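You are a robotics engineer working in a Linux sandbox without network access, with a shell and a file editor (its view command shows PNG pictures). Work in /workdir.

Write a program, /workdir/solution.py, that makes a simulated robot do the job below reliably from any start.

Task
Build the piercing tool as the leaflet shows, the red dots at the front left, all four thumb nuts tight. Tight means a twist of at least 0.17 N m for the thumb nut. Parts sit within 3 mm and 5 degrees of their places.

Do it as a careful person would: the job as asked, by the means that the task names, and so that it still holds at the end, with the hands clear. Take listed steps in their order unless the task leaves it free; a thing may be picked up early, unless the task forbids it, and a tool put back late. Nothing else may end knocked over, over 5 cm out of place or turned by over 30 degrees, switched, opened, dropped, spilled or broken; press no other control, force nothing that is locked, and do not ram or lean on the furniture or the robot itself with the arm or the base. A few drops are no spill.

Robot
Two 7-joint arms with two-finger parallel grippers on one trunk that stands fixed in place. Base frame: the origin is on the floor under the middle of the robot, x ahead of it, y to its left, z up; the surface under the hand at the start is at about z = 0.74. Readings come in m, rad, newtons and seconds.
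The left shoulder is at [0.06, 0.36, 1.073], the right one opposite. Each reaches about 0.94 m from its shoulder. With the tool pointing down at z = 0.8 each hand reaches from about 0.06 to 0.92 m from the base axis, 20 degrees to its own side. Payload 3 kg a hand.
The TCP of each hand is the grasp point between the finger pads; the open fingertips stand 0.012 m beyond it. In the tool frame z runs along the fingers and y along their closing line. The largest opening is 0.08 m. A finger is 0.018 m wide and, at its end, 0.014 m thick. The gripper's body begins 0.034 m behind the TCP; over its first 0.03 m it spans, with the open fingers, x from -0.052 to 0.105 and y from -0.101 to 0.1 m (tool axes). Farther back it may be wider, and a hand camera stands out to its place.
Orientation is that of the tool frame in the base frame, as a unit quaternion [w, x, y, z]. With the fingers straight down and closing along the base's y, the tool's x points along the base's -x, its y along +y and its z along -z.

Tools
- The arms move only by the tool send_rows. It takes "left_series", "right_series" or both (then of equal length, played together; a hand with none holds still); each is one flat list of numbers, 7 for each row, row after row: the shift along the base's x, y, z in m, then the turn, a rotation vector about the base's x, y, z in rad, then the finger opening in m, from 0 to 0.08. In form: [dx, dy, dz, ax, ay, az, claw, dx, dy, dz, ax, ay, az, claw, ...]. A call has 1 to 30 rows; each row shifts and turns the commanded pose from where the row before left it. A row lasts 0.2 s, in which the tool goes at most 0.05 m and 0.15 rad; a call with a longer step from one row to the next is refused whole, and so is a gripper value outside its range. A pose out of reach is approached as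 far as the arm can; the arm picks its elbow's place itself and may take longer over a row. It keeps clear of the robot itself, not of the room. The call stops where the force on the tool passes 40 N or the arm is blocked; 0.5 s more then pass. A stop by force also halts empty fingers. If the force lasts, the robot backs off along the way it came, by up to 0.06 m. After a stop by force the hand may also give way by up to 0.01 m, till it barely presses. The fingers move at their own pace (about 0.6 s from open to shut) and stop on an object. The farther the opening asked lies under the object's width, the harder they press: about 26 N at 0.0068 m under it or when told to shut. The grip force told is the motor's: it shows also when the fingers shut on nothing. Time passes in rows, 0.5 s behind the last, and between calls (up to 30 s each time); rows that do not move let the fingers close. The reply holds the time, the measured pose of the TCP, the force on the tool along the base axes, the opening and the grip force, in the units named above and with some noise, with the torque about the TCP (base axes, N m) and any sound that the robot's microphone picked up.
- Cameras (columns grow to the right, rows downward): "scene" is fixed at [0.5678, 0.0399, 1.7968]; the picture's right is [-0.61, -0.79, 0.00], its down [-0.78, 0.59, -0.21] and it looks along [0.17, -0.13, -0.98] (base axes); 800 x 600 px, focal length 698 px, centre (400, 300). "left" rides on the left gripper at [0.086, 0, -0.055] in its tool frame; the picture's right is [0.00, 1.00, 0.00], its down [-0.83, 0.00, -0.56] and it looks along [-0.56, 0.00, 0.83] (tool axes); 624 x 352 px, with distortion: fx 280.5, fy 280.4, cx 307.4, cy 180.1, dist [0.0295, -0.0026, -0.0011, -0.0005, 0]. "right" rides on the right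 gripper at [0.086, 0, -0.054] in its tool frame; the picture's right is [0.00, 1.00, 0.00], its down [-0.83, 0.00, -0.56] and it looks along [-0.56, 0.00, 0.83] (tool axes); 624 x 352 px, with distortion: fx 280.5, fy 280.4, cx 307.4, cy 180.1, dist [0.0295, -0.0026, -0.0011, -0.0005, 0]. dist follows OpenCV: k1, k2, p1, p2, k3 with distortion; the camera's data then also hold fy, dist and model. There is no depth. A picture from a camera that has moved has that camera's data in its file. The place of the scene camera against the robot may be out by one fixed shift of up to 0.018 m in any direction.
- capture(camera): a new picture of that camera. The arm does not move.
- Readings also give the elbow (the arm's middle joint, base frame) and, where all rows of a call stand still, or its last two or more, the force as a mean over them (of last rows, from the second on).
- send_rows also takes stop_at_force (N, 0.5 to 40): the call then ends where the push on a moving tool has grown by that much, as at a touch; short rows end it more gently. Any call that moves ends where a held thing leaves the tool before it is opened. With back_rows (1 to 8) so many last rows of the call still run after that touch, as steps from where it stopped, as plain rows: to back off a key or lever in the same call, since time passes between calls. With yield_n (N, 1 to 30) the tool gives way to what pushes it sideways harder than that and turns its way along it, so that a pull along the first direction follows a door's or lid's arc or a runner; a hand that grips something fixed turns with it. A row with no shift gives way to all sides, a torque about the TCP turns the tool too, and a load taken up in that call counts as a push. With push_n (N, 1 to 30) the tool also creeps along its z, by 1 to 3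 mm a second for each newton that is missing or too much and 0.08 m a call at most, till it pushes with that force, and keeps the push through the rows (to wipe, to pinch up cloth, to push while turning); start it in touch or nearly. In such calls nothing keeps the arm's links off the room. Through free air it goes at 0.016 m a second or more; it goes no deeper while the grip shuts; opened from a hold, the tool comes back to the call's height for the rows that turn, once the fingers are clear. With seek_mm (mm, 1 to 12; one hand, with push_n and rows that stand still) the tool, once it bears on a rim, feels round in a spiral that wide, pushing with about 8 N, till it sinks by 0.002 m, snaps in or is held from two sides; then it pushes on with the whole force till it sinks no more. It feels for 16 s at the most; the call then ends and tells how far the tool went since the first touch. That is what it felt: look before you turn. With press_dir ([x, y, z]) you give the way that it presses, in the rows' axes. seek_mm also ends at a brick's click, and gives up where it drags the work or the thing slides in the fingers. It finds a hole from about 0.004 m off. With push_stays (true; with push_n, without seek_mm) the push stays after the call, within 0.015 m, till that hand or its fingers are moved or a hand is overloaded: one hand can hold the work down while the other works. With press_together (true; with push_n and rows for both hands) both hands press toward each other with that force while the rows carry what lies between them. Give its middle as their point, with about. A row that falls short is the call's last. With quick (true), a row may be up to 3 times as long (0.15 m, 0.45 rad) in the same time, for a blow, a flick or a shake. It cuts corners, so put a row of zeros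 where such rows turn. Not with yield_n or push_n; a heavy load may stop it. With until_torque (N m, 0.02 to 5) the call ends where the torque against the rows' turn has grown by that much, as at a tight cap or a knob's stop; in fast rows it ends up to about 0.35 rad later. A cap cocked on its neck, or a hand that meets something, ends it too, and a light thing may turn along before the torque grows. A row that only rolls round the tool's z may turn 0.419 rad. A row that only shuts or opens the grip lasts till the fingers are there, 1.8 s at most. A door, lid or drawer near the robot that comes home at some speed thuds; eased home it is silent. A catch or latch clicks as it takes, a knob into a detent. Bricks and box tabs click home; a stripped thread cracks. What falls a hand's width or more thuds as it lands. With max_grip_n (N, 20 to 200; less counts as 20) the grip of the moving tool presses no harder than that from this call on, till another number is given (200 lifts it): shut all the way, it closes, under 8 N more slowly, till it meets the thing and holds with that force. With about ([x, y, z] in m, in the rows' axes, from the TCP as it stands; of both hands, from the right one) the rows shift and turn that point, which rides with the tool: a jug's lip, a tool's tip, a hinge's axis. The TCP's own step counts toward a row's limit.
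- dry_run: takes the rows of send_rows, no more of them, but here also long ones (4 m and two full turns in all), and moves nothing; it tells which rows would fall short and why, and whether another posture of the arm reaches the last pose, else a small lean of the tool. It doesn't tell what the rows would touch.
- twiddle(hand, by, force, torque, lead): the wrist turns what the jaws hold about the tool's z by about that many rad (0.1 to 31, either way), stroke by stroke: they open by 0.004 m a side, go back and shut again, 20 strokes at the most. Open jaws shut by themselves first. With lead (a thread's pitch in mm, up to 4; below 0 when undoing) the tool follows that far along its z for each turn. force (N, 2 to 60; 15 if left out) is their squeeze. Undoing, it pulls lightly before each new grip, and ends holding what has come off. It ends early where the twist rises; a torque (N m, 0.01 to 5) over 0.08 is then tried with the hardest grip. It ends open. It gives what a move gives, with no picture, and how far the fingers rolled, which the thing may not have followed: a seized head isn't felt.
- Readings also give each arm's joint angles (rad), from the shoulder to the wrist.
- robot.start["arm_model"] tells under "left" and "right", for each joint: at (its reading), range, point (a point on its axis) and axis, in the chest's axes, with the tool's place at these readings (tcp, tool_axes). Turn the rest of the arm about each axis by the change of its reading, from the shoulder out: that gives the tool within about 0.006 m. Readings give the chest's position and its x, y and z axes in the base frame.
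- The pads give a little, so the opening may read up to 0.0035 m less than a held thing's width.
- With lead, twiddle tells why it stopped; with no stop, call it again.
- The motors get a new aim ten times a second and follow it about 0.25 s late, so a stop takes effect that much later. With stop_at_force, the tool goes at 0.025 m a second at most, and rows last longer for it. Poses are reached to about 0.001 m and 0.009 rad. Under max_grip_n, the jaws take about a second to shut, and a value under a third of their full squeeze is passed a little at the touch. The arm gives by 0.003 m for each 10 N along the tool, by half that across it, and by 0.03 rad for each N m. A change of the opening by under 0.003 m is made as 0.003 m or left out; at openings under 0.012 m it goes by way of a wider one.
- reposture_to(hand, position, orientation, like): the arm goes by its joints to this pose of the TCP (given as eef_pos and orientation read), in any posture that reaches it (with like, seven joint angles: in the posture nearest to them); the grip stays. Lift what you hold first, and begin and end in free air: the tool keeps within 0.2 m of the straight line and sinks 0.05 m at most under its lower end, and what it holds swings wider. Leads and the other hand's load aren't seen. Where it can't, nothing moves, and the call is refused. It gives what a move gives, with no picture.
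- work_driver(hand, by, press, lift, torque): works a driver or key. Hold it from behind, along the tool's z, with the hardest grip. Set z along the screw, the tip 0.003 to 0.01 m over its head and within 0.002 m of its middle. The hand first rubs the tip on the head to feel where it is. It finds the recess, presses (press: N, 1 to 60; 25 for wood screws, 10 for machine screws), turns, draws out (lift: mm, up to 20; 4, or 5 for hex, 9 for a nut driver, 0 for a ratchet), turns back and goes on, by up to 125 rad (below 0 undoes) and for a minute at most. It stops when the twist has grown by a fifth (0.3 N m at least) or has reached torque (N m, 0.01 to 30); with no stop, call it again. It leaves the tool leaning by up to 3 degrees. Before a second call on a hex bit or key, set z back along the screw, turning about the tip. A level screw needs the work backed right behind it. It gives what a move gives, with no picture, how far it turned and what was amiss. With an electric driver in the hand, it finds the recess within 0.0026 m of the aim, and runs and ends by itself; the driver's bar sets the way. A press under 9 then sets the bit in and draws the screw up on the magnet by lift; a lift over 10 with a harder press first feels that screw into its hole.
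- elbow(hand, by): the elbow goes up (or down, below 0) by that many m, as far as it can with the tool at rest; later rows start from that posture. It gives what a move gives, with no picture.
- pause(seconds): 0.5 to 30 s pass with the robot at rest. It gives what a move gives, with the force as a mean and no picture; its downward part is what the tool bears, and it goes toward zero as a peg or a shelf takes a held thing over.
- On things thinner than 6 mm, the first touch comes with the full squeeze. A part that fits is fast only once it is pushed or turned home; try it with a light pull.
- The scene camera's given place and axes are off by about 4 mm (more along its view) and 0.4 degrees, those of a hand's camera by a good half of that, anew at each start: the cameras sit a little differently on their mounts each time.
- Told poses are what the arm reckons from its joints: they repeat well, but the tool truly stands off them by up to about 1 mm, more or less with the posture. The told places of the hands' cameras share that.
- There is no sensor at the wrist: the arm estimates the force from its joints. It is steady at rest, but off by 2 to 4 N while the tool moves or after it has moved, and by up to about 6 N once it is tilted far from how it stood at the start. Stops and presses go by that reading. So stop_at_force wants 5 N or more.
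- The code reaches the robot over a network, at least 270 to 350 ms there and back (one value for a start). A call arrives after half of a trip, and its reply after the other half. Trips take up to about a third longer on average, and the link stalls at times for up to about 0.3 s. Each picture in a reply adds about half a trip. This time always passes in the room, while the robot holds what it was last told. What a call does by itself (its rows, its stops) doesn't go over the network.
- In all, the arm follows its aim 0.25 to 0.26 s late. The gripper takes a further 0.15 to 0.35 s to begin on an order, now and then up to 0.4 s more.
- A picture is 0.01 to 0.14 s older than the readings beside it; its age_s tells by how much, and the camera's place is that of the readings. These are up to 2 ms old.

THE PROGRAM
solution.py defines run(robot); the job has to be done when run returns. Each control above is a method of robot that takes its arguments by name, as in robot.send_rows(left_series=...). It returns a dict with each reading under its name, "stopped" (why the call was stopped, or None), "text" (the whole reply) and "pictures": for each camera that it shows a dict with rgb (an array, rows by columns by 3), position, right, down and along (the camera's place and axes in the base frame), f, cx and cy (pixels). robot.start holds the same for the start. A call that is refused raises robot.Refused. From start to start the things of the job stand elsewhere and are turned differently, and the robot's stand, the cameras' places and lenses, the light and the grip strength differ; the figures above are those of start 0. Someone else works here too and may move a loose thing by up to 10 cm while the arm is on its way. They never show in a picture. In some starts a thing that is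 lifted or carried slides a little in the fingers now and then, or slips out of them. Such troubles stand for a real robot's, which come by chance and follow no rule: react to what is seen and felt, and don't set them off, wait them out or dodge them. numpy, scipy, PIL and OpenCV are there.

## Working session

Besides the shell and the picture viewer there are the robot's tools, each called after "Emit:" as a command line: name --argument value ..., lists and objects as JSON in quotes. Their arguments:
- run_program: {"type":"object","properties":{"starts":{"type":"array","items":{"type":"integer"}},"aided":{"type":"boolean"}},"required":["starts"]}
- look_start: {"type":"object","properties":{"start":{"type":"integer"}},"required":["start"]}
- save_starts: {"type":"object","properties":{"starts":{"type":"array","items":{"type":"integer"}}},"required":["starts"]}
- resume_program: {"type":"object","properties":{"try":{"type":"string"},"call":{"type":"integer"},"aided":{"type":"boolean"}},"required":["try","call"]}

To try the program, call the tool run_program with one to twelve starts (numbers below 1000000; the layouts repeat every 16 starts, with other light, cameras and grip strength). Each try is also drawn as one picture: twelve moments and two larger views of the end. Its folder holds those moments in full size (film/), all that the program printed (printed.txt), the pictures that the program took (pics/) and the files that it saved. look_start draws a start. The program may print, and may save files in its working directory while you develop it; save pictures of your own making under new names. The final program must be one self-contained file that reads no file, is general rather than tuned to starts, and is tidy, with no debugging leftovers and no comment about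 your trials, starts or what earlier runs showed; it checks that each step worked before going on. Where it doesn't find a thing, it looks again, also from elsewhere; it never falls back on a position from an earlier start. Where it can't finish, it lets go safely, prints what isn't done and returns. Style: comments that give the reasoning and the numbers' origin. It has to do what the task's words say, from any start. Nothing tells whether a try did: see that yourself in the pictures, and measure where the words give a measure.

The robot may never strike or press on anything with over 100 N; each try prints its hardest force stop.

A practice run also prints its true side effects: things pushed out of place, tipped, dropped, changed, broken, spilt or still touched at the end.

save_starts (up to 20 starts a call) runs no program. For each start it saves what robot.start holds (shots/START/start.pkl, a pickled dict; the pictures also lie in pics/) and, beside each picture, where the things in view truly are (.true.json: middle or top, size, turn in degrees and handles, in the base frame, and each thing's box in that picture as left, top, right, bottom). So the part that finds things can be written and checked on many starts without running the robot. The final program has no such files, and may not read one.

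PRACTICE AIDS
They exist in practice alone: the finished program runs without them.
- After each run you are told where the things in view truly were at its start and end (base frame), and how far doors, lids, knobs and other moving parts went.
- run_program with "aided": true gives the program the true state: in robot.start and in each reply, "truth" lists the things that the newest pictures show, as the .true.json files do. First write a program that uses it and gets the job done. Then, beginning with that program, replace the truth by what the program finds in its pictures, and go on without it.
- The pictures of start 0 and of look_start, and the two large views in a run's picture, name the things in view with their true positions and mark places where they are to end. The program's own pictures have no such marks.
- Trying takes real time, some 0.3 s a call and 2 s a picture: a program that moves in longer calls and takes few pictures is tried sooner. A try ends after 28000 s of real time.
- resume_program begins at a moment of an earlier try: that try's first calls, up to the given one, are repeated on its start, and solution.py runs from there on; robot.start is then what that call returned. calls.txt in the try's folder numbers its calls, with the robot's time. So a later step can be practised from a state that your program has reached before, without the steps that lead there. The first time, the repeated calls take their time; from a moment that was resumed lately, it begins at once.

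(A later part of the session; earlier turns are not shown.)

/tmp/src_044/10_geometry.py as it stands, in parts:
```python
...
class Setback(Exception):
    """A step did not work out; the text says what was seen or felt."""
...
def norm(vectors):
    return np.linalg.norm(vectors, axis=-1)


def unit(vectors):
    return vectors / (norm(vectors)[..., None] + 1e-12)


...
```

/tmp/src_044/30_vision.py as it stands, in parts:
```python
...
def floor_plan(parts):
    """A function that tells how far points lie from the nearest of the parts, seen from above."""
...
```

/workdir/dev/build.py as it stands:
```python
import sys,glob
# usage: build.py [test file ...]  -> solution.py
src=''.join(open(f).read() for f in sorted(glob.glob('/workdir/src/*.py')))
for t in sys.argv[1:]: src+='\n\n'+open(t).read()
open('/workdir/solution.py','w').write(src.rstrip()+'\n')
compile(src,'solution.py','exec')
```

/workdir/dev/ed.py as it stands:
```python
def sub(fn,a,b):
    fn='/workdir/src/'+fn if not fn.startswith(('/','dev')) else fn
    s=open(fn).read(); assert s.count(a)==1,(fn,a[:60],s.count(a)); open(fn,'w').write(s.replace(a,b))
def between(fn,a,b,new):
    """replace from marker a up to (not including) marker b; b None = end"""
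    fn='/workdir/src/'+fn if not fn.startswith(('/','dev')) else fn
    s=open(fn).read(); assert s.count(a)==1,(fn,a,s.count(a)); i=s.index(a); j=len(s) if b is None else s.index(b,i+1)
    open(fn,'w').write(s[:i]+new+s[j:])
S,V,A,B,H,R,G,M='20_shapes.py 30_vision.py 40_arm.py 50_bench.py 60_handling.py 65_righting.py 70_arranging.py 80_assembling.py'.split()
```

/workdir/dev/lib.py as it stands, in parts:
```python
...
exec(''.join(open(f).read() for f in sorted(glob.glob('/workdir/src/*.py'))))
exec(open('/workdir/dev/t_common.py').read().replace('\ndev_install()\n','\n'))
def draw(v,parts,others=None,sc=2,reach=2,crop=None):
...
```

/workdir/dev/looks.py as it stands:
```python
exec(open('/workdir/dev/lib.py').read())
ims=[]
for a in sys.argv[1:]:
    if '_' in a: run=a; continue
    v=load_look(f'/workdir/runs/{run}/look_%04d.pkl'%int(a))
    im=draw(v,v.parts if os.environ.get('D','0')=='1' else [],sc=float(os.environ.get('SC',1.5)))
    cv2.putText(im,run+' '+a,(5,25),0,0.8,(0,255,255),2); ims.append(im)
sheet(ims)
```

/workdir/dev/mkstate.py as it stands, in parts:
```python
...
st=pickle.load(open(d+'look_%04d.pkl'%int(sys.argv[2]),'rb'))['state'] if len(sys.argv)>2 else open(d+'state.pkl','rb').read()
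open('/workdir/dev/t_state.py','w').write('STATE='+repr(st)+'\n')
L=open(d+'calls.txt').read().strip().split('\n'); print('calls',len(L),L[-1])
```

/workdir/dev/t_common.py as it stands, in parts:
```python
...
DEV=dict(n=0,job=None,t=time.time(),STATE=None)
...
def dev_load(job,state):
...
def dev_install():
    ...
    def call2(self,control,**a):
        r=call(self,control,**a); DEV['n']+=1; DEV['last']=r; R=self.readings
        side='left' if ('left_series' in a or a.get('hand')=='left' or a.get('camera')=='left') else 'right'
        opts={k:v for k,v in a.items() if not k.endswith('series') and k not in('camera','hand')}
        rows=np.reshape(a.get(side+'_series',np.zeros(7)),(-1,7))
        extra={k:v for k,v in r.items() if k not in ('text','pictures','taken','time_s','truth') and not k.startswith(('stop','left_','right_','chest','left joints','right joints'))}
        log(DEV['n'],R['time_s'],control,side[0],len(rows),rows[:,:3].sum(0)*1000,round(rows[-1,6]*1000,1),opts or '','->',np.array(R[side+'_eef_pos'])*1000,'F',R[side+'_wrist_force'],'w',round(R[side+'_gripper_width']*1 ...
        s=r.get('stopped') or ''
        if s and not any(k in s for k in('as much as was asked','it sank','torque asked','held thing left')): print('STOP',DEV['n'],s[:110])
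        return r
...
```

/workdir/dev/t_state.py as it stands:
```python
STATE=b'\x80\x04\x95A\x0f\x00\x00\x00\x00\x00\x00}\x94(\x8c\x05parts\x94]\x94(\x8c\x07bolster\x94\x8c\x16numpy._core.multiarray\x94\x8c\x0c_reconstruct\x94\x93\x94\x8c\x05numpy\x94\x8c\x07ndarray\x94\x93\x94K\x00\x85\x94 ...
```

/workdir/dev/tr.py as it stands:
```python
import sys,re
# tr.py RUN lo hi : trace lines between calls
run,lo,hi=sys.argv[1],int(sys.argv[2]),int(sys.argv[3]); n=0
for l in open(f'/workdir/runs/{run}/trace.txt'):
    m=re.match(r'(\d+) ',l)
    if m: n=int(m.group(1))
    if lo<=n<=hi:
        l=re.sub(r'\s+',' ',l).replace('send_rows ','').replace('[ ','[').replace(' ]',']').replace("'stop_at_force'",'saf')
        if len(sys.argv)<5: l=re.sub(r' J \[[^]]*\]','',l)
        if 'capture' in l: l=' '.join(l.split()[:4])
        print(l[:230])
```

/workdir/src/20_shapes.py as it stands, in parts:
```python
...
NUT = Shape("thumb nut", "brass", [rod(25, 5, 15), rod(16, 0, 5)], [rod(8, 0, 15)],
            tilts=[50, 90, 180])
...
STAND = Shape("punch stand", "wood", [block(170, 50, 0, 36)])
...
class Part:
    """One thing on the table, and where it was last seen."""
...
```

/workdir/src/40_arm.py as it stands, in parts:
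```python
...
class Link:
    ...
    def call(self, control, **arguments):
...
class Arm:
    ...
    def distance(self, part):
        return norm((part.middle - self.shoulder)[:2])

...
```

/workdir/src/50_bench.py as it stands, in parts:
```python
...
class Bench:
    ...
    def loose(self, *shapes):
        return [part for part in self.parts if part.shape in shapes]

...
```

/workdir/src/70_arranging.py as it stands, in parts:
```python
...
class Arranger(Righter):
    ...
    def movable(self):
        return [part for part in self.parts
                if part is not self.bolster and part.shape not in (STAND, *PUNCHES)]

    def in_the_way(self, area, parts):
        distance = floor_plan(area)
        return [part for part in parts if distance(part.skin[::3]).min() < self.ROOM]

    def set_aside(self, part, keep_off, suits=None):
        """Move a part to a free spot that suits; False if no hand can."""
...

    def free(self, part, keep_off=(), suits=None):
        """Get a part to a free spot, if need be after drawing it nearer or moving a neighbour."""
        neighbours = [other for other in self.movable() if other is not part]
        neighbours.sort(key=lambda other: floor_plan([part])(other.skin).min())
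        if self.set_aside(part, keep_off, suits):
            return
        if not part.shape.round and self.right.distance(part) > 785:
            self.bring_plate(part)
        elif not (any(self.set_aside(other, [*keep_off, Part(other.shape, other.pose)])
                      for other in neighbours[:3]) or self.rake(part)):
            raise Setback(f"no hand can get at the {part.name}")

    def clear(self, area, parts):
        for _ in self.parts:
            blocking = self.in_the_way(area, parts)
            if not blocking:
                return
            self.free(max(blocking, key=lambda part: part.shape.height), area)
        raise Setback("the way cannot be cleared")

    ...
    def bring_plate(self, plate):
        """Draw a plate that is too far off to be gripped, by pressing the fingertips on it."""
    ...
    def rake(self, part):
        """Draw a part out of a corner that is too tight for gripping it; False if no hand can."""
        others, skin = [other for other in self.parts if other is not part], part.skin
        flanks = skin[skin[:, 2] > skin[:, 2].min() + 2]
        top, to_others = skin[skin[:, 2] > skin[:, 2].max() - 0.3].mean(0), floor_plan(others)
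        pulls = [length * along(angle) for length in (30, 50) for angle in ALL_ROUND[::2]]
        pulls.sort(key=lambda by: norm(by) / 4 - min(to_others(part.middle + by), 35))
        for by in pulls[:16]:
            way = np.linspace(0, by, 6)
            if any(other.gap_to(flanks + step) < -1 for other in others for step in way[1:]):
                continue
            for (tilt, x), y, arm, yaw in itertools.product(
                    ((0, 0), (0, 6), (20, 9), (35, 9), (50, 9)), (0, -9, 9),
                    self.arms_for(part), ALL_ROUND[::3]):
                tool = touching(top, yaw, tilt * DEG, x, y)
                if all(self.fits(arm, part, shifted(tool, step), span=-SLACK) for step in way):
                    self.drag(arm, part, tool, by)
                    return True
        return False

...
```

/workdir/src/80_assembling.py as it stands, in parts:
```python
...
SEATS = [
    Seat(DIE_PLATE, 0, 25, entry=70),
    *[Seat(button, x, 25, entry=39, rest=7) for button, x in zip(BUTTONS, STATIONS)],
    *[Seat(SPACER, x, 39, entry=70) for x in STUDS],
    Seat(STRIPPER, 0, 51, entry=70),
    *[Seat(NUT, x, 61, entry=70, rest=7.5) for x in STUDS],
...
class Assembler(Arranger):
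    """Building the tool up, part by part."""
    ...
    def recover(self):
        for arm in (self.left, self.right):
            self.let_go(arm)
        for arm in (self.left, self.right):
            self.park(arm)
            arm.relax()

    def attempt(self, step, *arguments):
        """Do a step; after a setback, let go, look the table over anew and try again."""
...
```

Emit:
resume_program --try "044_start74" --call 338 --aided true

```text
start 74: the program ran to its end; ended at 6598 s after 3004 calls; force stops 0; side effects: none; picture: runs/045_start74/film.png
truly, at the start (base frame, m): bolster middle [0.77, -0.12, 0.796], turned -105.0 degrees; die plate middle [0.923, -0.286, 0.747], turned -101.0 degrees; small die button middle [0.673, 0.108, 0.751], turned -85.0 degrees; small punch middle [0.885, 0.131, 0.773], turned -57.0 degrees; medium die button middle [0.784, 0.11, 0.751], turned -120.0 degrees; medium punch middle [0.913, 0.09, 0.773], turned -57.0 degrees; large die button middle [0.718, 0.164, 0.751], turned -85.0 degrees; large punch middle [0.858, 0.173, 0.773], turned -57.0 degrees; spacer middle [0.717, 0.072, 0.746], turned -83.0 degrees; spacer middle [0.667, 0.01, 0.746], turned -77.0 degrees; stripper plate middle [0.785, -0.385, 0.745], turned -84.0 degrees; die spring middle [0.589, 0.144, 0.77], turned -123.0 degrees; die spring middle [0.662, 0.176, 0.77], turned -89.0 degrees; punch holder middle [0.701, -0.51, 0.761], turned 3.0 degrees; backing plate middle [0.634, -0.342, 0.75], turned -89.0 degrees; thumb nut middle [0.628, -0.032, 0.747], turned -89.0 degrees
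truly, at the end (base frame, m): bolster middle [0.696, -0.05, 0.796], turned -89.0 degrees; die plate middle [0.696, -0.049, 0.772], turned -89.0 degrees; small die button middle [0.695, -0.024, 0.776], turned -83.0 degrees; small punch middle [0.85, 0.142, 0.773], turned -57.0 degrees; medium die button middle [0.696, -0.048, 0.776], turned -71.0 degrees; medium punch middle [0.879, 0.1, 0.773], turned -56.0 degrees; large die button middle [0.696, -0.074, 0.784], turned -103.0 degrees; large punch middle [0.823, 0.184, 0.773], turned -56.0 degrees; spacer middle [0.587, -0.061, 0.746], turned -84.0 degrees; spacer middle [0.657, 0.028, 0.774], turned -91.0 degrees; stripper plate middle [0.785, -0.385, 0.745], turned -84.0 degrees; die spring middle [0.589, 0.144, 0.77], turned -123.0 degrees; die spring middle [0.662, 0.176, 0.77], turned -89.0 degrees; punch holder middle [0.701, -0.51, 0.761], turned 3.0 degrees; backing plate middle [0.631, -0.321, 0.75], turned -91.0 degrees; thumb nut middle [0.697, -0.18, 0.747], turned -54.0 degrees
dropped 75
thumb nut [31.3  38.56 32.5 ] 0
thumb nut [130.59  -1.02   7.5 ] 0
thumb nut [ 79.46 -22.25  32.5 ] 0
thumb nut [-28.4  -74.43   7.5 ] 180
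spacer [   9.43 -109.27    6.  ] 0
spacer [-77.7  -37.34  34.14] 90
setback: the way cannot be cleared
setback: the way cannot be cleared
setback: the way cannot be cleared
setback: the way cannot be cleared
setback: the way cannot be cleared
setback: the way cannot be cleared
setback: the way cannot be cleared
setback: the way cannot be cleared
eight attempts have failed
```

```bash
cd /workdir; grep -n "^# [a-zA-Z]" runs/045_start74/trace.txt | head -40 | cut -c1-100; python3 dev/tr.py 045_start74 125 165 | grep -v "^# [a-z]" | cut -c1-170
```

```text
1:# take ['left', 'spacer', ''] real 400
16:# take ['left', 'spacer', ''] real 418
30:# take ['right', 'thumb nut', ''] real 431
45:# take ['right', 'thumb nut', ''] real 446
59:# take ['right', 'thumb nut', ''] real 462
73:# take ['right', 'thumb nut', ''] real 473
88:# survey [] real 488
137:# install ['left spacer'] real 576
138:# free ['thumb nut', ''] real 576
139:# take ['right', 'thumb nut', ''] real 576
149:# put_down ['right', '', ''] real 596
154:# measure_grip ['right', ''] real 601
173:# free ['thumb nut', ''] real 608
174:# take ['right', 'thumb nut', ''] real 617
185:# put_down ['right', '', ''] real 627
190:# measure_grip ['right', ''] real 633
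209:# free ['thumb nut', ''] real 639
210:# take ['right', 'thumb nut', ''] real 648
223:# put_down ['right', '', ''] real 659
228:# measure_grip ['right', ''] real 667
247:# free ['thumb nut', ''] real 674
248:# take ['right', 'thumb nut', ''] real 683
258:# put_down ['right', '', ''] real 693
263:# measure_grip ['right', ''] real 700
282:# free ['thumb nut', ''] real 707
283:# take ['right', 'thumb nut', ''] real 716
293:# put_down ['right', '', ''] real 725
298:# measure_grip ['right', ''] real 730
317:# free ['thumb nut', ''] real 737
318:# take ['right', 'thumb nut', ''] real 746
328:# put_down ['right', '', ''] real 755
333:# measure_grip ['right', ''] real 760
352:# free ['thumb nut', ''] real 766
353:# take ['right', 'thumb nut', ''] real 776
365:# put_down ['right', '', ''] real 787
370:# measure_grip ['right', ''] real 792
389:# free ['thumb nut', ''] real 798
390:# take ['right', 'thumb nut', ''] real 808
401:# put_down ['right', '', ''] real 818
406:# measure_grip ['right', ''] real 823
125 886.5 r 12 [334.67 370.2 -177.] 80.0 -> [733.1 -78.6 873.2] F [-0.7, 0.0, 0.6] w 79.9 0.0 
126 890.6 r 6 [1.57 -1.2 -63.2] 80.0 {saf: 15} -> [734.7 -80.1 809.4] F [-1.5, -0.8, 1.8] w 79.9 0.0 
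127 890.6 capture r
128 892.7 r 1 [0. 0. 0.] 35.0 -> [734.6 -80.1 809.4] F [-1.6, -0.8, 1.8] w 35.3 0.0 
129 895.3 r 9 [0.7 0.07 -30.] 35.0 {saf: 10} -> [735.2 -79.8 779.5] F [-1.5, 0.2, 2.1] w 35.3 0.0 
130 896.8 r 1 [0. 0. 0.] 0.0 -> [735.1 -79.8 779.4] F [-1.4, 0.3, 2.1] w 24.5 27.2 
131 898.2 r 3 [0. 0. 15.] 0.0 -> [735.6 -79.8 795.2] F [-2.4, -0.4, -1.4] w 24.5 27.2 
132 899.5 r 2 [0. 0. 31.4] 0.0 -> [735.1 -79.9 825.7] F [-2.2, -0.7, 0.6] w 24.5 26.6 
133 901.7 r 7 [64.45 -90.47 0.] 0.0 -> [799.9 -169.8 826.1] F [-2.0, 1.2, 1.1] w 24.5 26.7 
134 904.9 r 5 [0. 0. -60.] 0.0 {saf: 15} -> [800. -170.2 765.6] F [-3.0, 0.3, 1.3] w 24.5 27.0 
135 904.9 capture r
136 907.8 r 8 [-0.04 -0.21 -13.56] 0.0 {saf: 6} -> [800.7 -170.2 754.5] F [-3.6, -0.7, 5.5] w 24.5 27.0 
137 909.8 r 1 [0. 0. 0.] 34.5 -> [800.7 -170.2 754.5] F [-2.0, -0.2, 1.8] w 34.2 0.0 
138 911.4 r 4 [0. 0. 25.] 34.5 -> [799.9 -171. 776.3] F [-1.5, 0.4, 0.5] w 34.2 0.0 
139 912.7 r 2 [0. 0. 45.16] 34.5 -> [799. -171. 821.5] F [-1.1, 0.3, 2.0] w 34.2 0.1 
140 914.2 r 1 [1.13 0.64 0.] 80.0 -> [800.8 -170.4 822.6] F [-3.3, 0.8, 0.2] w 79.9 0.1 
141 916.0 r 2 [0. 0. -23.5] 80.0 {saf: 15} -> [801. -170.1 798.2] F [-2.2, 0.1, 1.7] w 79.9 0.1 
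142 916.0 capture r
143 927.3 r 1 [0. 0. 23.5] 80.0 -> [801.2 -169.9 822.4] F [-1.0, 0.8, 1.2] w 79.9 0.1 
144 928.3 r 1 [-0.8 -0.11 0.] 80.0 -> [800.3 -170.6 821.7] F [-2.1, 0.3, 1.4] w 79.9 0.0 
145 930.6 r 4 [0. 0. -38.] 80.0 {saf: 15} -> [800. -170.2 783.9] F [-2.8, -0.7, 1.8] w 79.9 0.1 
146 930.6 capture r
147 932.6 r 1 [0. 0. 0.] 35.0 -> [800. -170.3 783.8] F [-2.8, -0.7, 1.7] w 34.9 0.1 
148 935.2 r 9 [0.09 -0.13 -30.] 35.0 {saf: 10} -> [800. -170.2 753.6] F [-2.1, -0.3, 1.7] w 34.9 0.1 
149 936.2 r 1 [0.21 0.19 1.4] 35.0 -> [799.9 -170.1 755.] F [-1.4, 0.7, 1.9] w 34.9 0.1 
150 937.6 r 1 [0. 0. 0.] 0.0 -> [799.7 -170. 754.7] F [-1.3, -0.2, 1.7] w 24.5 26.9 
151 939.0 r 3 [0. 0. 15.] 0.0 -> [800.1 -170.3 770.2] F [-1.4, 1.1, -0.2] w 24.5 27.0 
152 940.7 r 3 [0. 0. 66.7] 0.0 -> [800.1 -170.3 836.9] F [-2.1, 0.1, 0.5] w 24.5 27.2 
153 942.2 r 3 [-30.33 -60.28 0.] 0.0 -> [770.1 -230.7 836.3] F [-1.1, 0.7, 0.8] w 24.5 26.8 
154 945.9 r 6 [0. 0. -70.] 0.0 {saf: 15} -> [770.2 -230.7 766.4] F [-2.4, 1.1, 2.7] w 24.5 26.9 
155 945.9 capture r
156 948.8 r 8 [-0.03 -0.36 -13.59] 0.0 {saf: 6} -> [770.4 -230.4 754.7] F [-3.5, 0.6, 6.1] w 24.5 26.4 
157 950.7 r 1 [0. 0. 0.] 34.5 -> [770.4 -230.4 754.7] F [-2.0, 0.8, 2.2] w 34.2 0.1 
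158 952.3 r 4 [0. 0. 25.] 34.5 -> [770.1 -231.3 778.1] F [-1.1, 0.0, -0.3] w 34.2 0.0 
159 953.6 r 2 [0. 0. 44.89] 34.5 -> [770.4 -231.1 822.3] F [-2.5, -0.3, 0.6] w 34.2 0.1 
160 955.3 r 1 [0.73 0.94 0.] 80.0 -> [770.6 -229.7 822.6] F [-3.8, 0.3, 0.1] w 79.9 0.0 
161 957.0 r 2 [0. 0. -23.5] 80.0 {saf: 15} -> [770.5 -230.4 798.5] F [-1.3, -0.6, 2.0] w 79.9 0.0 
162 957.0 capture r
163 968.2 r 2 [0. 0. 33.5] 80.0 -> [771. -230.1 832.2] F [-2.4, 0.0, -0.6] w 79.9 0.1 
164 969.5 r 2 [0.02 -0.77 0.] 80.0 -> [771.1 -230.6 832.1] F [-1.5, 0.7, 0.5] w 79.9 0.1 
165 972.2 r 5 [0. 0. -48.] 80.0 {saf: 15} -> [770.5 -230.7 784.9] F [-1.5, -0.4, 2.4] w 79.9 0.0 
```

```bash
cd /workdir && cat > /tmp/e.py <<'E'
exec(open('/workdir/dev/ed.py').read())
between(G,'''    def free(self, part''','''    def clear(self, area''','''    def make_room(self, part, keep_off):
        """Move a part's nearest neighbour well away; a tall one hinders from farther off."""
        to_part = floor_plan([part])
        for other in sorted(self.movable(), key=lambda other: to_part(other.skin).min()):
            near = self.ROOM + 1.5 * other.shape.height
            if other is not part and to_part(other.skin).min() < near and self.set_aside(
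                    other, keep_off, lambda spot: to_part(Part(other.shape, spot).skin).min() > near + 3):
                return True
        return False

    def free(self, part, keep_off=(), suits=None):
        """Get a part to a free spot, or else do something that helps towards that."""
        if self.set_aside(part, keep_off, suits):
            return
        if not part.shape.round and self.right.distance(part) > 785:
            return self.bring_plate(part)
        cornered = self.in_the_way([self.bolster, *self.loose(STAND)], [part])
        if not (cornered and self.rake(part) or self.make_room(part, keep_off) or self.rake(part)):
            raise Setback(f"no hand can get at the {part.name}")

''')
sub(G,'''        pulls.sort(key=lambda by: norm(by) / 4 - min(to_others(part.middle + by), 35))
''','''        inward = unit(self.bolster.middle - part.middle)  # where both hands reach
        pulls.sort(key=lambda by: norm(by) / 4 - by @ inward / 20 - min(to_others(top + by), 35))
''')
sub('dev/t_common.py',"""        r=call(self,control,**a); DEV['n']+=1;""","""        if DEV['n']>DEV.get('max',1700): raise SystemExit('call limit')
        r=call(self,control,**a); DEV['n']+=1;""")
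E
python3 /tmp/e.py; python3 - <<'E'
import glob
f=sorted(glob.glob('/workdir/runs/045_start74/state_0*.pkl'))[0]; print(f)
open('/workdir/dev/t_state.py','w').write('STATE='+repr(open(f,'rb').read())+'\n')
E
sed -n '338,340p;459,463p' runs/045_start74/calls.txt; python3 dev/tr.py 045_start74 121 124 | cut -c1-100
cat > dev/t_go.py <<'E'
def run(robot):
    job=Assembler(robot); k=dev_load(job,STATE); DEV['max']=650
    try:
        job.attempt(job.press_home,SEATS[3])
        for seat in SEATS[k:k+5]:
            job.attempt(job.install, seat)
            if seat.shape is NUT: job.attempt(job.tighten, seat)
            print('in place',seat.name,DEV['n'])
    except Setback as e: print(e)
    job.recover()
E
python3 dev/build.py dev/t_common.py dev/t_state.py dev/t_go.py
```

```text
/workdir/runs/045_start74/state_0123.pkl
338 626.1 s capture
339 627.9 s send_rows
340 630.3 s send_rows
459 842.2 s send_rows
460 844.9 s send_rows
461 845.2 s capture
462 882.3 s send_rows
463 886.5 s send_rows
121 842.2 l 1 [0. 0. 2.17] 80.0 -> [692.1 288.3 956.7] F [0.2, -0.2, -1.2] w 79.6 0.1 
122 844.9 l 5 [118.88 -152.89 0.] 80.0 -> [811.4 135.7 956.5] F [0.9, -1.2, -0.9] w 79.6 0.1 
123 844.9 capture l
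# install ['left spacer'] real 576 
# free ['thumb nut', ''] real 576 
# take ['right', 'thumb nut', ''] real 576 
124 882.3 l 27 [-411.09 314.85 93.21] 80.0 -> [400.7 449.4 1050.3] F [-0.4, 0.5, -3.2] w 79.6 0.0 
```

Emit:
resume_program --try "045_start74" --call 461 --aided true

```text
start 74: the program ran to its end; ended at 2131 s after 562 calls; force stops 0; side effects: none; picture: runs/046_start74/film.png
truly, at the start (base frame, m): bolster middle [0.77, -0.12, 0.796], turned -105.0 degrees; die plate middle [0.923, -0.286, 0.747], turned -101.0 degrees; small die button middle [0.673, 0.108, 0.751], turned -85.0 degrees; small punch middle [0.885, 0.131, 0.773], turned -57.0 degrees; medium die button middle [0.784, 0.11, 0.751], turned -120.0 degrees; medium punch middle [0.913, 0.09, 0.773], turned -57.0 degrees; large die button middle [0.718, 0.164, 0.751], turned -85.0 degrees; large punch middle [0.858, 0.173, 0.773], turned -57.0 degrees; spacer middle [0.717, 0.072, 0.746], turned -83.0 degrees; spacer middle [0.667, 0.01, 0.746], turned -77.0 degrees; stripper plate middle [0.785, -0.385, 0.745], turned -84.0 degrees; die spring middle [0.589, 0.144, 0.77], turned -123.0 degrees; die spring middle [0.662, 0.176, 0.77], turned -89.0 degrees; punch holder middle [0.701, -0.51, 0.761], turned 3.0 degrees; backing plate middle [0.634, -0.342, 0.75], turned -89.0 degrees; thumb nut middle [0.628, -0.032, 0.747], turned -89.0 degrees
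truly, at the end (base frame, m): 
setback: the thumb nut does not show where it should be
setback: the thumb nut does not show where it should be
setback: the thumb nut does not show where it should be
in place left spacer 341
setback: the left arm did not get to its goal (stopped in row 2 (left hand): the force on the tool changed by as much as was asked; the commanded pose now lies on the row's line, as far along as the tool got)
in place right spacer 436
in place stripper plate 455
in place lower left thumb nut 505
in place lower right thumb nut 555
```

```bash
cd /workdir; awk '/^[0-9]/{n=$1} /^# (free|rake|drag|set_up|SETBACK|install)/{print n, $0}' runs/046_start74/trace.txt | cut -c1-100; for n in $(awk '/^[0-9]/{n=$1} /^# SETBACK/{print n}' runs/046_start74/trace.txt | head -1); do python3 dev/tr.py 046_start74 $((n-32)) $n | grep -v "^# [a-z]" | grep -v support | cut -c1-150; done
```

```text
17 # install ['left spacer'] real 127
17 # free ['thumb nut', ''] real 127
39 # free ['thumb nut', ''] real 149
39 # rake ['thumb nut'] real 154
39 # drag ['right', 'thumb nut', '', ''] real 155
63 # SETBACK the thumb nut does not show where it should be
117 # install ['left spacer'] real 252
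117 # free ['thumb nut', ''] real 252
117 # rake ['thumb nut'] real 257
117 # drag ['right', 'thumb nut', '', ''] real 257
140 # SETBACK the thumb nut does not show where it should be
194 # install ['left spacer'] real 366
194 # free ['thumb nut', ''] real 366
194 # rake ['thumb nut'] real 372
194 # drag ['right', 'thumb nut', '', ''] real 372
221 # SETBACK the thumb nut does not show where it should be
276 # install ['left spacer'] real 487
276 # free ['thumb nut', ''] real 487
294 # free ['spacer', ''] real 524
294 # set_up ['spacer', ''] real 524
341 # install ['right spacer'] real 577
344 # SETBACK the left arm did not get to its goal (stopped in row 2 (left hand): the force on the t
399 # install ['right spacer'] real 692
399 # free ['die spring', ''] real 692
436 # install ['stripper plate'] real 752
455 # install ['lower left thumb nut'] real 793
505 # install ['lower right thumb nut'] real 972
31 899.2 r 5 [0. 0. -60.] 0.0 {saf: 15} -> [799.9 -169.5 767.5] F [-0.5, -0.4, 1.8] w 24.1 26.8 
32 899.2 capture r
33 902.1 r 8 [-0.2 -0.43 -13.61] 0.0 {saf: 6} -> [800.2 -170.4 755.2] F [-1.4, 0.2, 4.8] w 24.1 27.1 
34 903.4 r 1 [0. 0. 0.] 34.1 -> [800.1 -170.4 753.9] F [-0.5, -0.2, 1.6] w 34.2 0.1 
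35 905.0 r 4 [0. 0. 25.] 34.1 -> [799.5 -169.9 778.9] F [-2.5, 0.5, -0.1] w 34.2 0.1 
36 906.3 r 2 [0. 0. 44.31] 34.1 -> [799.1 -170.1 822.5] F [-0.6, -0.6, 1.4] w 34.2 0.1 
37 907.8 r 1 [0.36 0.1 0.] 80.0 -> [800.1 -170.1 823.] F [-1.7, -0.5, 1.1] w 79.9 0.1 
38 909.7 r 2 [0. 0. -23.5] 80.0 {saf: 15} -> [800.3 -170. 799.9] F [-2.2, 0.1, 1.8] w 79.9 0.0 
39 909.7 capture r
40 916.6 r 1 [0. 0. 23.5] 80.0 -> [800.4 -170. 823.1] F [-2.1, 0.7, 0.8] w 79.9 0.1 
41 920.9 r 17 [-109.85 -16.96 0.] 80.0 -> [689.8 -186.9 822.7] F [-0.6, 0.5, 2.4] w 79.9 0.0 
42 922.6 r 2 [0. 0. -23.39] 80.0 {saf: 15} -> [689.6 -186.7 800.] F [-1.1, -1.5, 4.5] w 79.9 0.0 
43 922.6 capture r
44 924.9 r 1 [0. 0. 0.] 0.0 -> [689.6 -186.9 799.8] F [-1.1, -1.5, 4.5] w 0.0 20.9 
45 926.4 r 3 [0. 0. 63.39] 0.0 -> [689.3 -187.1 862.9] F [-0.7, 0.0, 0.7] w 0.0 20.8 
46 927.5 r 1 [0.43 -0.72 0.] 0.0 -> [690. -187.8 862.8] F [-1.0, 0.9, 1.9] w 0.0 21.0 
47 931.8 r 8 [0. 0. -87.39] 0.0 {saf: 15} -> [689.9 -187.6 775.7] F [-2.5, -1.5, 2.9] w 0.0 20.9 
48 934.5 r 11 [0. 0. -11.] 0.0 {saf: 6} -> [691.1 -187.6 770.] F [-1.1, -0.8, 4.4] w 0.0 20.8 stopped in row 9 (right hand): the force on the tool cha
49 935.5 r 1 [-0.24 -0.23 -2.] 0.0 -> [690.3 -188.6 769.9] F [-1.4, -2.4, 5.9] w 0.0 21.0 
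50 938.4 r 10 [-15. -25.98 0.] 0.0 -> [675. -214.4 767.7] F [-1.8, 0.1, 2.5] w 0.0 21.2 
51 939.9 r 3 [0. 0. 20.] 0.0 -> [674.6 -214.1 788.4] F [-2.3, -0.7, 2.1] w 0.0 20.9 
52 941.2 r 2 [0. 0. 35.] 0.0 -> [674.8 -214.1 823.1] F [-2.9, -1.1, 0.3] w 0.0 21.4 
53 943.1 r 1 [0. 0. 0.] 80.0 -> [674.8 -214.1 823.2] F [-3.1, -1.0, 0.6] w 79.9 0.0 
54 944.7 r 2 [0. 0. -18.39] 80.0 {saf: 15} -> [674.7 -214. 804.9] F [-1.3, -1.7, 4.1] w 79.9 0.1 
55 944.7 capture r
56 946.8 r 3 [0. 0. 58.39] 80.0 -> [674.5 -213.7 863.] F [-2.9, -0.6, 1.6] w 79.9 0.0 
57 950.4 r 14 [6.09 7.45 0.] 80.0 -> [680.5 -206.8 863.1] F [-1.7, 0.1, 1.0] w 79.9 0.1 
58 954.0 r 6 [1.45 0.44 -68.6] 80.0 {saf: 15} -> [681.6 -205.8 794.6] F [-2.3, -0.3, 3.6] w 79.9 0.1 
59 954.0 capture r
60 956.1 r 2 [0. 0. 28.5] 80.0 -> [681.7 -206.5 822.8] F [-1.9, 0.2, -0.4] w 79.9 0.0 
61 959.6 r 13 [0. 0. 0.] 80.0 -> [681.8 -206.2 823.7] F [-2.1, 0.4, 2.2] w 79.9 0.0 
62 961.7 r 3 [0. 0. -28.5] 80.0 {saf: 15} -> [681.8 -206.1 795.2] F [-0.9, 1.7, 2.3] w 79.9 0.0 
63 961.7 capture r
# SETBACK the thumb nut does not show where it should be 
```

```bash
cd /workdir && D=1 SC=1.2 python3 dev/looks.py 046_start74 43 55 121 132 200 213 2>&1 | tail -1; ls runs/046_start74 | grep look | sed 's/look_//;s/.pkl//' | tr '\n' ' '; python3 dev/tr.py 046_start74 118 135 | grep -v "^# [a-z]" | grep -v support | cut -c1-150;  python3 dev/tr.py 046_start74 195 212 | grep -v "^# [a-z]" | grep -v support | cut -c1-150; python3 dev/tr.py 046_start74 340 345 | cut -c1-150
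```

```text
FileNotFoundError: [Errno 2] No such file or directory: '/workdir/runs/046_start74/look_0200.pkl'
0021 0032 0039 0043 0055 0059 0063 0073 0076 0078 0080 0083 0085 0087 0089 0092 0095 0098 0100 0102 0104 0106 0108 0111 0114 0117 0121 0132 0136 0140 0149 0151 0153 0156 0159 0161 0163 0165 0168 0171 0174 0176 0178 0180 0182 0185 0187 0190 0194 0198 0202 0213 0217 0221 0231 0234 0236 0238 0241 0243 0245 0247 0250 0254 0257 0259 0261 0263 0265 0267 0269 0273 0276 0279 0287 0294 0303 0314 0321 0326 0335 0341 0353 0355 0357 0359 0362 0364 0366 0368 0371 0375 0378 0380 0382 0384 0386 0389 0391 0395 0399 0403 0411 0417 0421 0429 0436 0440 0449 0455 0459 0468 0476 0505 0509 0518 0526 0555 118 1088.3 l 27 [-411.09 314.85 93.21] 80.0 -> [399.2 448.5 1051.1] F [-1.8, -1.2, -0.5] w 79.9 0.1 
119 1093.4 r 21 [278.42 318.77 -190.65] 80.0 -> [678. -128.7 858.3] F [-2.5, -1.0, 0.6] w 79.9 0.0 
120 1095.5 r 3 [0.42 -2.53 -28.95] 80.0 {saf: 15} -> [678.1 -131.5 830.4] F [-2.6, -1.3, 1.4] w 79.9 0.1 
121 1095.5 capture r
122 1098.1 r 1 [0. 0. 0.] 0.0 -> [678.2 -131.5 830.5] F [-1.0, 0.6, 0.6] w 0.0 21.7 
123 1099.3 r 2 [0. 0. 43.65] 0.0 -> [678. -131.9 874.2] F [-3.2, -0.8, 0.4] w 0.0 21.0 
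124 1100.4 r 1 [-0.96 -0.51 0.] 0.0 -> [677.5 -132.6 874.] F [-2.0, 0.2, 0.9] w 0.0 21.1 
125 1104.1 r 7 [0. 0. -72.65] 0.0 {saf: 15} -> [676.9 -132.4 800.6] F [-3.1, -0.2, 1.1] w 0.0 21.4 
126 1107.1 r 11 [0. 0. -11.] 0.0 {saf: 6} -> [677.1 -131.6 794.7] F [-3.0, -0.8, 0.7] w 0.0 21.1 stopped in row 11 (right hand): the force on the tool
127 1108.1 r 1 [0.36 -0.14 -2.] 0.0 -> [677.3 -131.6 794.6] F [-4.4, -1.3, 5.3] w 0.0 21.1 
128 1112.3 r 17 [-50. 0. 0.] 0.0 -> [628.1 -132.4 792.5] F [-1.9, 0.0, 0.7] w 0.0 21.1 
129 1113.9 r 3 [0. 0. 20.] 0.0 -> [628.2 -131.6 812.9] F [-1.4, -1.6, -1.5] w 0.0 21.0 
130 1115.0 r 1 [0. 0. 16.65] 0.0 -> [628.2 -132.1 829.4] F [-1.4, 0.0, 1.0] w 0.0 21.2 
131 1116.6 r 1 [0. 0. 0.] 80.0 -> [628.4 -132.4 829.3] F [-1.3, 0.0, 0.2] w 79.9 0.1 
132 1116.6 capture r
133 1118.5 r 2 [0. 0. 45.15] 80.0 -> [627.6 -132.4 874.] F [-1.3, 0.0, 1.0] w 79.9 0.2 
134 1122.1 r 13 [-3.77 2.18 0.] 80.0 -> [624.3 -129.4 874.5] F [-1.1, -1.0, 2.2] w 79.9 0.0 
135 1124.2 r 3 [0. 0. -30.] 80.0 {saf: 15} -> [624.4 -129.2 844.8] F [-1.8, -0.4, 1.5] w 79.9 0.1 
195 1251.1 l 24 [-392.38 288.3 118.21] 80.0 -> [399.2 449.5 1049.4] F [1.0, -1.8, -1.1] w 79.9 0.0 
196 1256.2 r 21 [276.17 316.58 -190.65] 80.0 -> [675.1 -132. 857.2] F [-2.5, -1.0, 2.3] w 79.9 0.0 
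197 1258.2 r 3 [1.07 -1.42 -27.85] 80.0 {saf: 15} -> [676.2 -134.3 829.4] F [-2.6, -0.2, 1.6] w 79.9 0.0 
198 1258.2 capture r
199 1260.3 r 3 [0. 0. 50.15] 80.0 -> [676.3 -134. 879.9] F [-2.6, 0.1, -0.8] w 79.9 0.1 
200 1263.7 r 13 [-3.77 2.18 0.] 80.0 -> [671.9 -131.4 880.1] F [-2.0, -0.7, 0.8] w 79.9 0.1 
201 1264.9 r 1 [0. 0. -10.] 80.0 {saf: 15} -> [672.4 -131.9 869.7] F [-1.7, 0.0, 3.2] w 79.9 0.1 
202 1264.9 capture r
203 1267.1 r 1 [0. 0. 0.] 0.0 -> [672.3 -131.9 869.8] F [-1.7, 0.0, 3.2] w 0.0 20.9 
204 1268.2 r 1 [0. 0. 13.5] 0.0 -> [672.1 -131.8 882.5] F [-2.1, -0.4, 0.6] w 0.0 21.4 
205 1271.6 r 13 [3.94 -1.66 0.] 0.0 -> [676.1 -132.8 883.2] F [-2.4, 0.9, 0.9] w 0.0 21.1 
206 1275.8 r 7 [0. 0. -82.65] 0.0 {saf: 15} -> [676. -132.4 800.4] F [-1.7, -0.8, 1.8] w 0.0 21.1 
207 1278.7 r 11 [0. 0. -11.] 0.0 {saf: 6} -> [676. -132.7 794.8] F [-2.2, 0.3, 2.3] w 0.0 21.1 stopped in row 10 (right hand): the force on the tool c
208 1279.7 r 1 [0.34 -0.2 -2.] 0.0 -> [676.1 -132.7 794.8] F [-3.2, -0.5, 6.1] w 0.0 20.7 
209 1284.0 r 17 [-50. 0. 0.] 0.0 -> [627.6 -132.8 792.6] F [-1.2, -0.1, 1.4] w 0.0 21.3 
210 1285.4 r 3 [0. 0. 20.] 0.0 -> [627.2 -132.9 812.5] F [-4.0, 0.3, -0.6] w 0.0 20.9 
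211 1286.5 r 1 [0. 0. 16.55] 0.0 -> [626.7 -132.8 828.6] F [-2.6, 0.0, 0.7] w 0.0 21.2 
212 1288.3 r 1 [0. 0. 0.] 80.0 -> [626.9 -132.7 828.8] F [-2.5, -0.5, 0.7] w 79.9 0.1 
340 1545.7 l 4 [0. 0. 25.] 28.0 -> [695. 2.7 817.4] F [1.2, -2.3, -1.3] w 28.1 0.1 
341 1545.7 capture l
# shows_on ['left spacer', '', '', ''] real 577 
# support spacer [0.63 0.83] [695.44 2.26 779.07] 
# seen True 
# install ['right spacer'] real 577 
# choose ['right spacer'] real 577 
# chose left [600. 213.55 746.] tilt 0 
# take ['left', 'spacer', ''] real 578 
342 1547.9 l 1 [0. 0. 15.1] 28.0 -> [695.3 2. 832.5] F [1.9, -1.2, -0.3] w 28.1 0.0 
343 1549.9 l 6 [-95. 210.95 0.] 80.0 -> [600.6 206.7 833.2] F [6.0, -16.5, -4.5] w 79.6 0.0 
344 1551.5 l 5 [-0.6 6.85 -48.7] 80.0 {saf: 15} -> [602. 207.6 830.1] F [-0.7, -1.2, -0.6] w 79.9 0.0 stopped in row 2 (left hand): the force on the t
# SETBACK the left arm did not get to its goal (stopped in row 2 (left hand): the force on the tool changed by as much as was asked; the commanded pos
# let_go ['left'] real 583 
345 1552.5 l 1 [0. 0. 0.] 80.0 -> [602.1 207.5 830.1] F [-1.1, -1.0, -0.8] w 79.9 0.1 
```

```bash
cd /workdir && python3 dev/tr.py 046_start74 342 348 J | grep -v "^#" | cut -c1-190; D=1 SC=1.0 python3 dev/looks.py 046_start74 43 55 121 132 198 213 341 403 279
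```

```text
342 1547.9 l 1 [0. 0. 15.1] 28.0 -> [695.3 2. 832.5] F [1.9, -1.2, -0.3] w 28.1 0.0 J [0.2 0.9 0.4 1.4 -0.4 0.9 -0.5] 
343 1549.9 l 6 [-95. 210.95 0.] 80.0 -> [600.6 206.7 833.2] F [6.0, -16.5, -4.5] w 79.6 0.0 J [-0.2 0.5 0.4 2.2 -0.3 0.6 -0.6] 
344 1551.5 l 5 [-0.6 6.85 -48.7] 80.0 {saf: 15} -> [602. 207.6 830.1] F [-0.7, -1.2, -0.6] w 79.9 0.0 J [-0.2 0.5 0.4 2.2 -0.4 0.5 -0.5] stopped in row 2 (left hand): the force on the tool c
345 1552.5 l 1 [0. 0. 0.] 80.0 -> [602.1 207.5 830.1] F [-1.1, -1.0, -0.8] w 79.9 0.1 J [-0.2 0.5 0.4 2.2 -0.4 0.5 -0.5] 
346 1555.1 l 9 [0. 0. 69.9] 80.0 -> [602. 207.5 900.6] F [-1.9, -1.6, -0.7] w 79.9 0.0 J [-0.2 0.3 0.5 2.2 -0.2 0.7 -0.6] 
347 1556.2 r 1 [0. 0. 0.] 80.0 -> [399.5 -449.8 1050.1] F [-1.0, 0.3, 1.3] w 79.9 0.0 J [0.3 -0.7 -0.5 2.7 -0.4 1.1 0.1] 
348 1557.2 r 1 [0. 0. 0.] 80.0 -> [399.5 -449.8 1050.1] F [-1.0, 0.3, 1.3] w 79.9 0.1 J [0.3 -0.7 -0.5 2.7 -0.4 1.1 0.1] 
```

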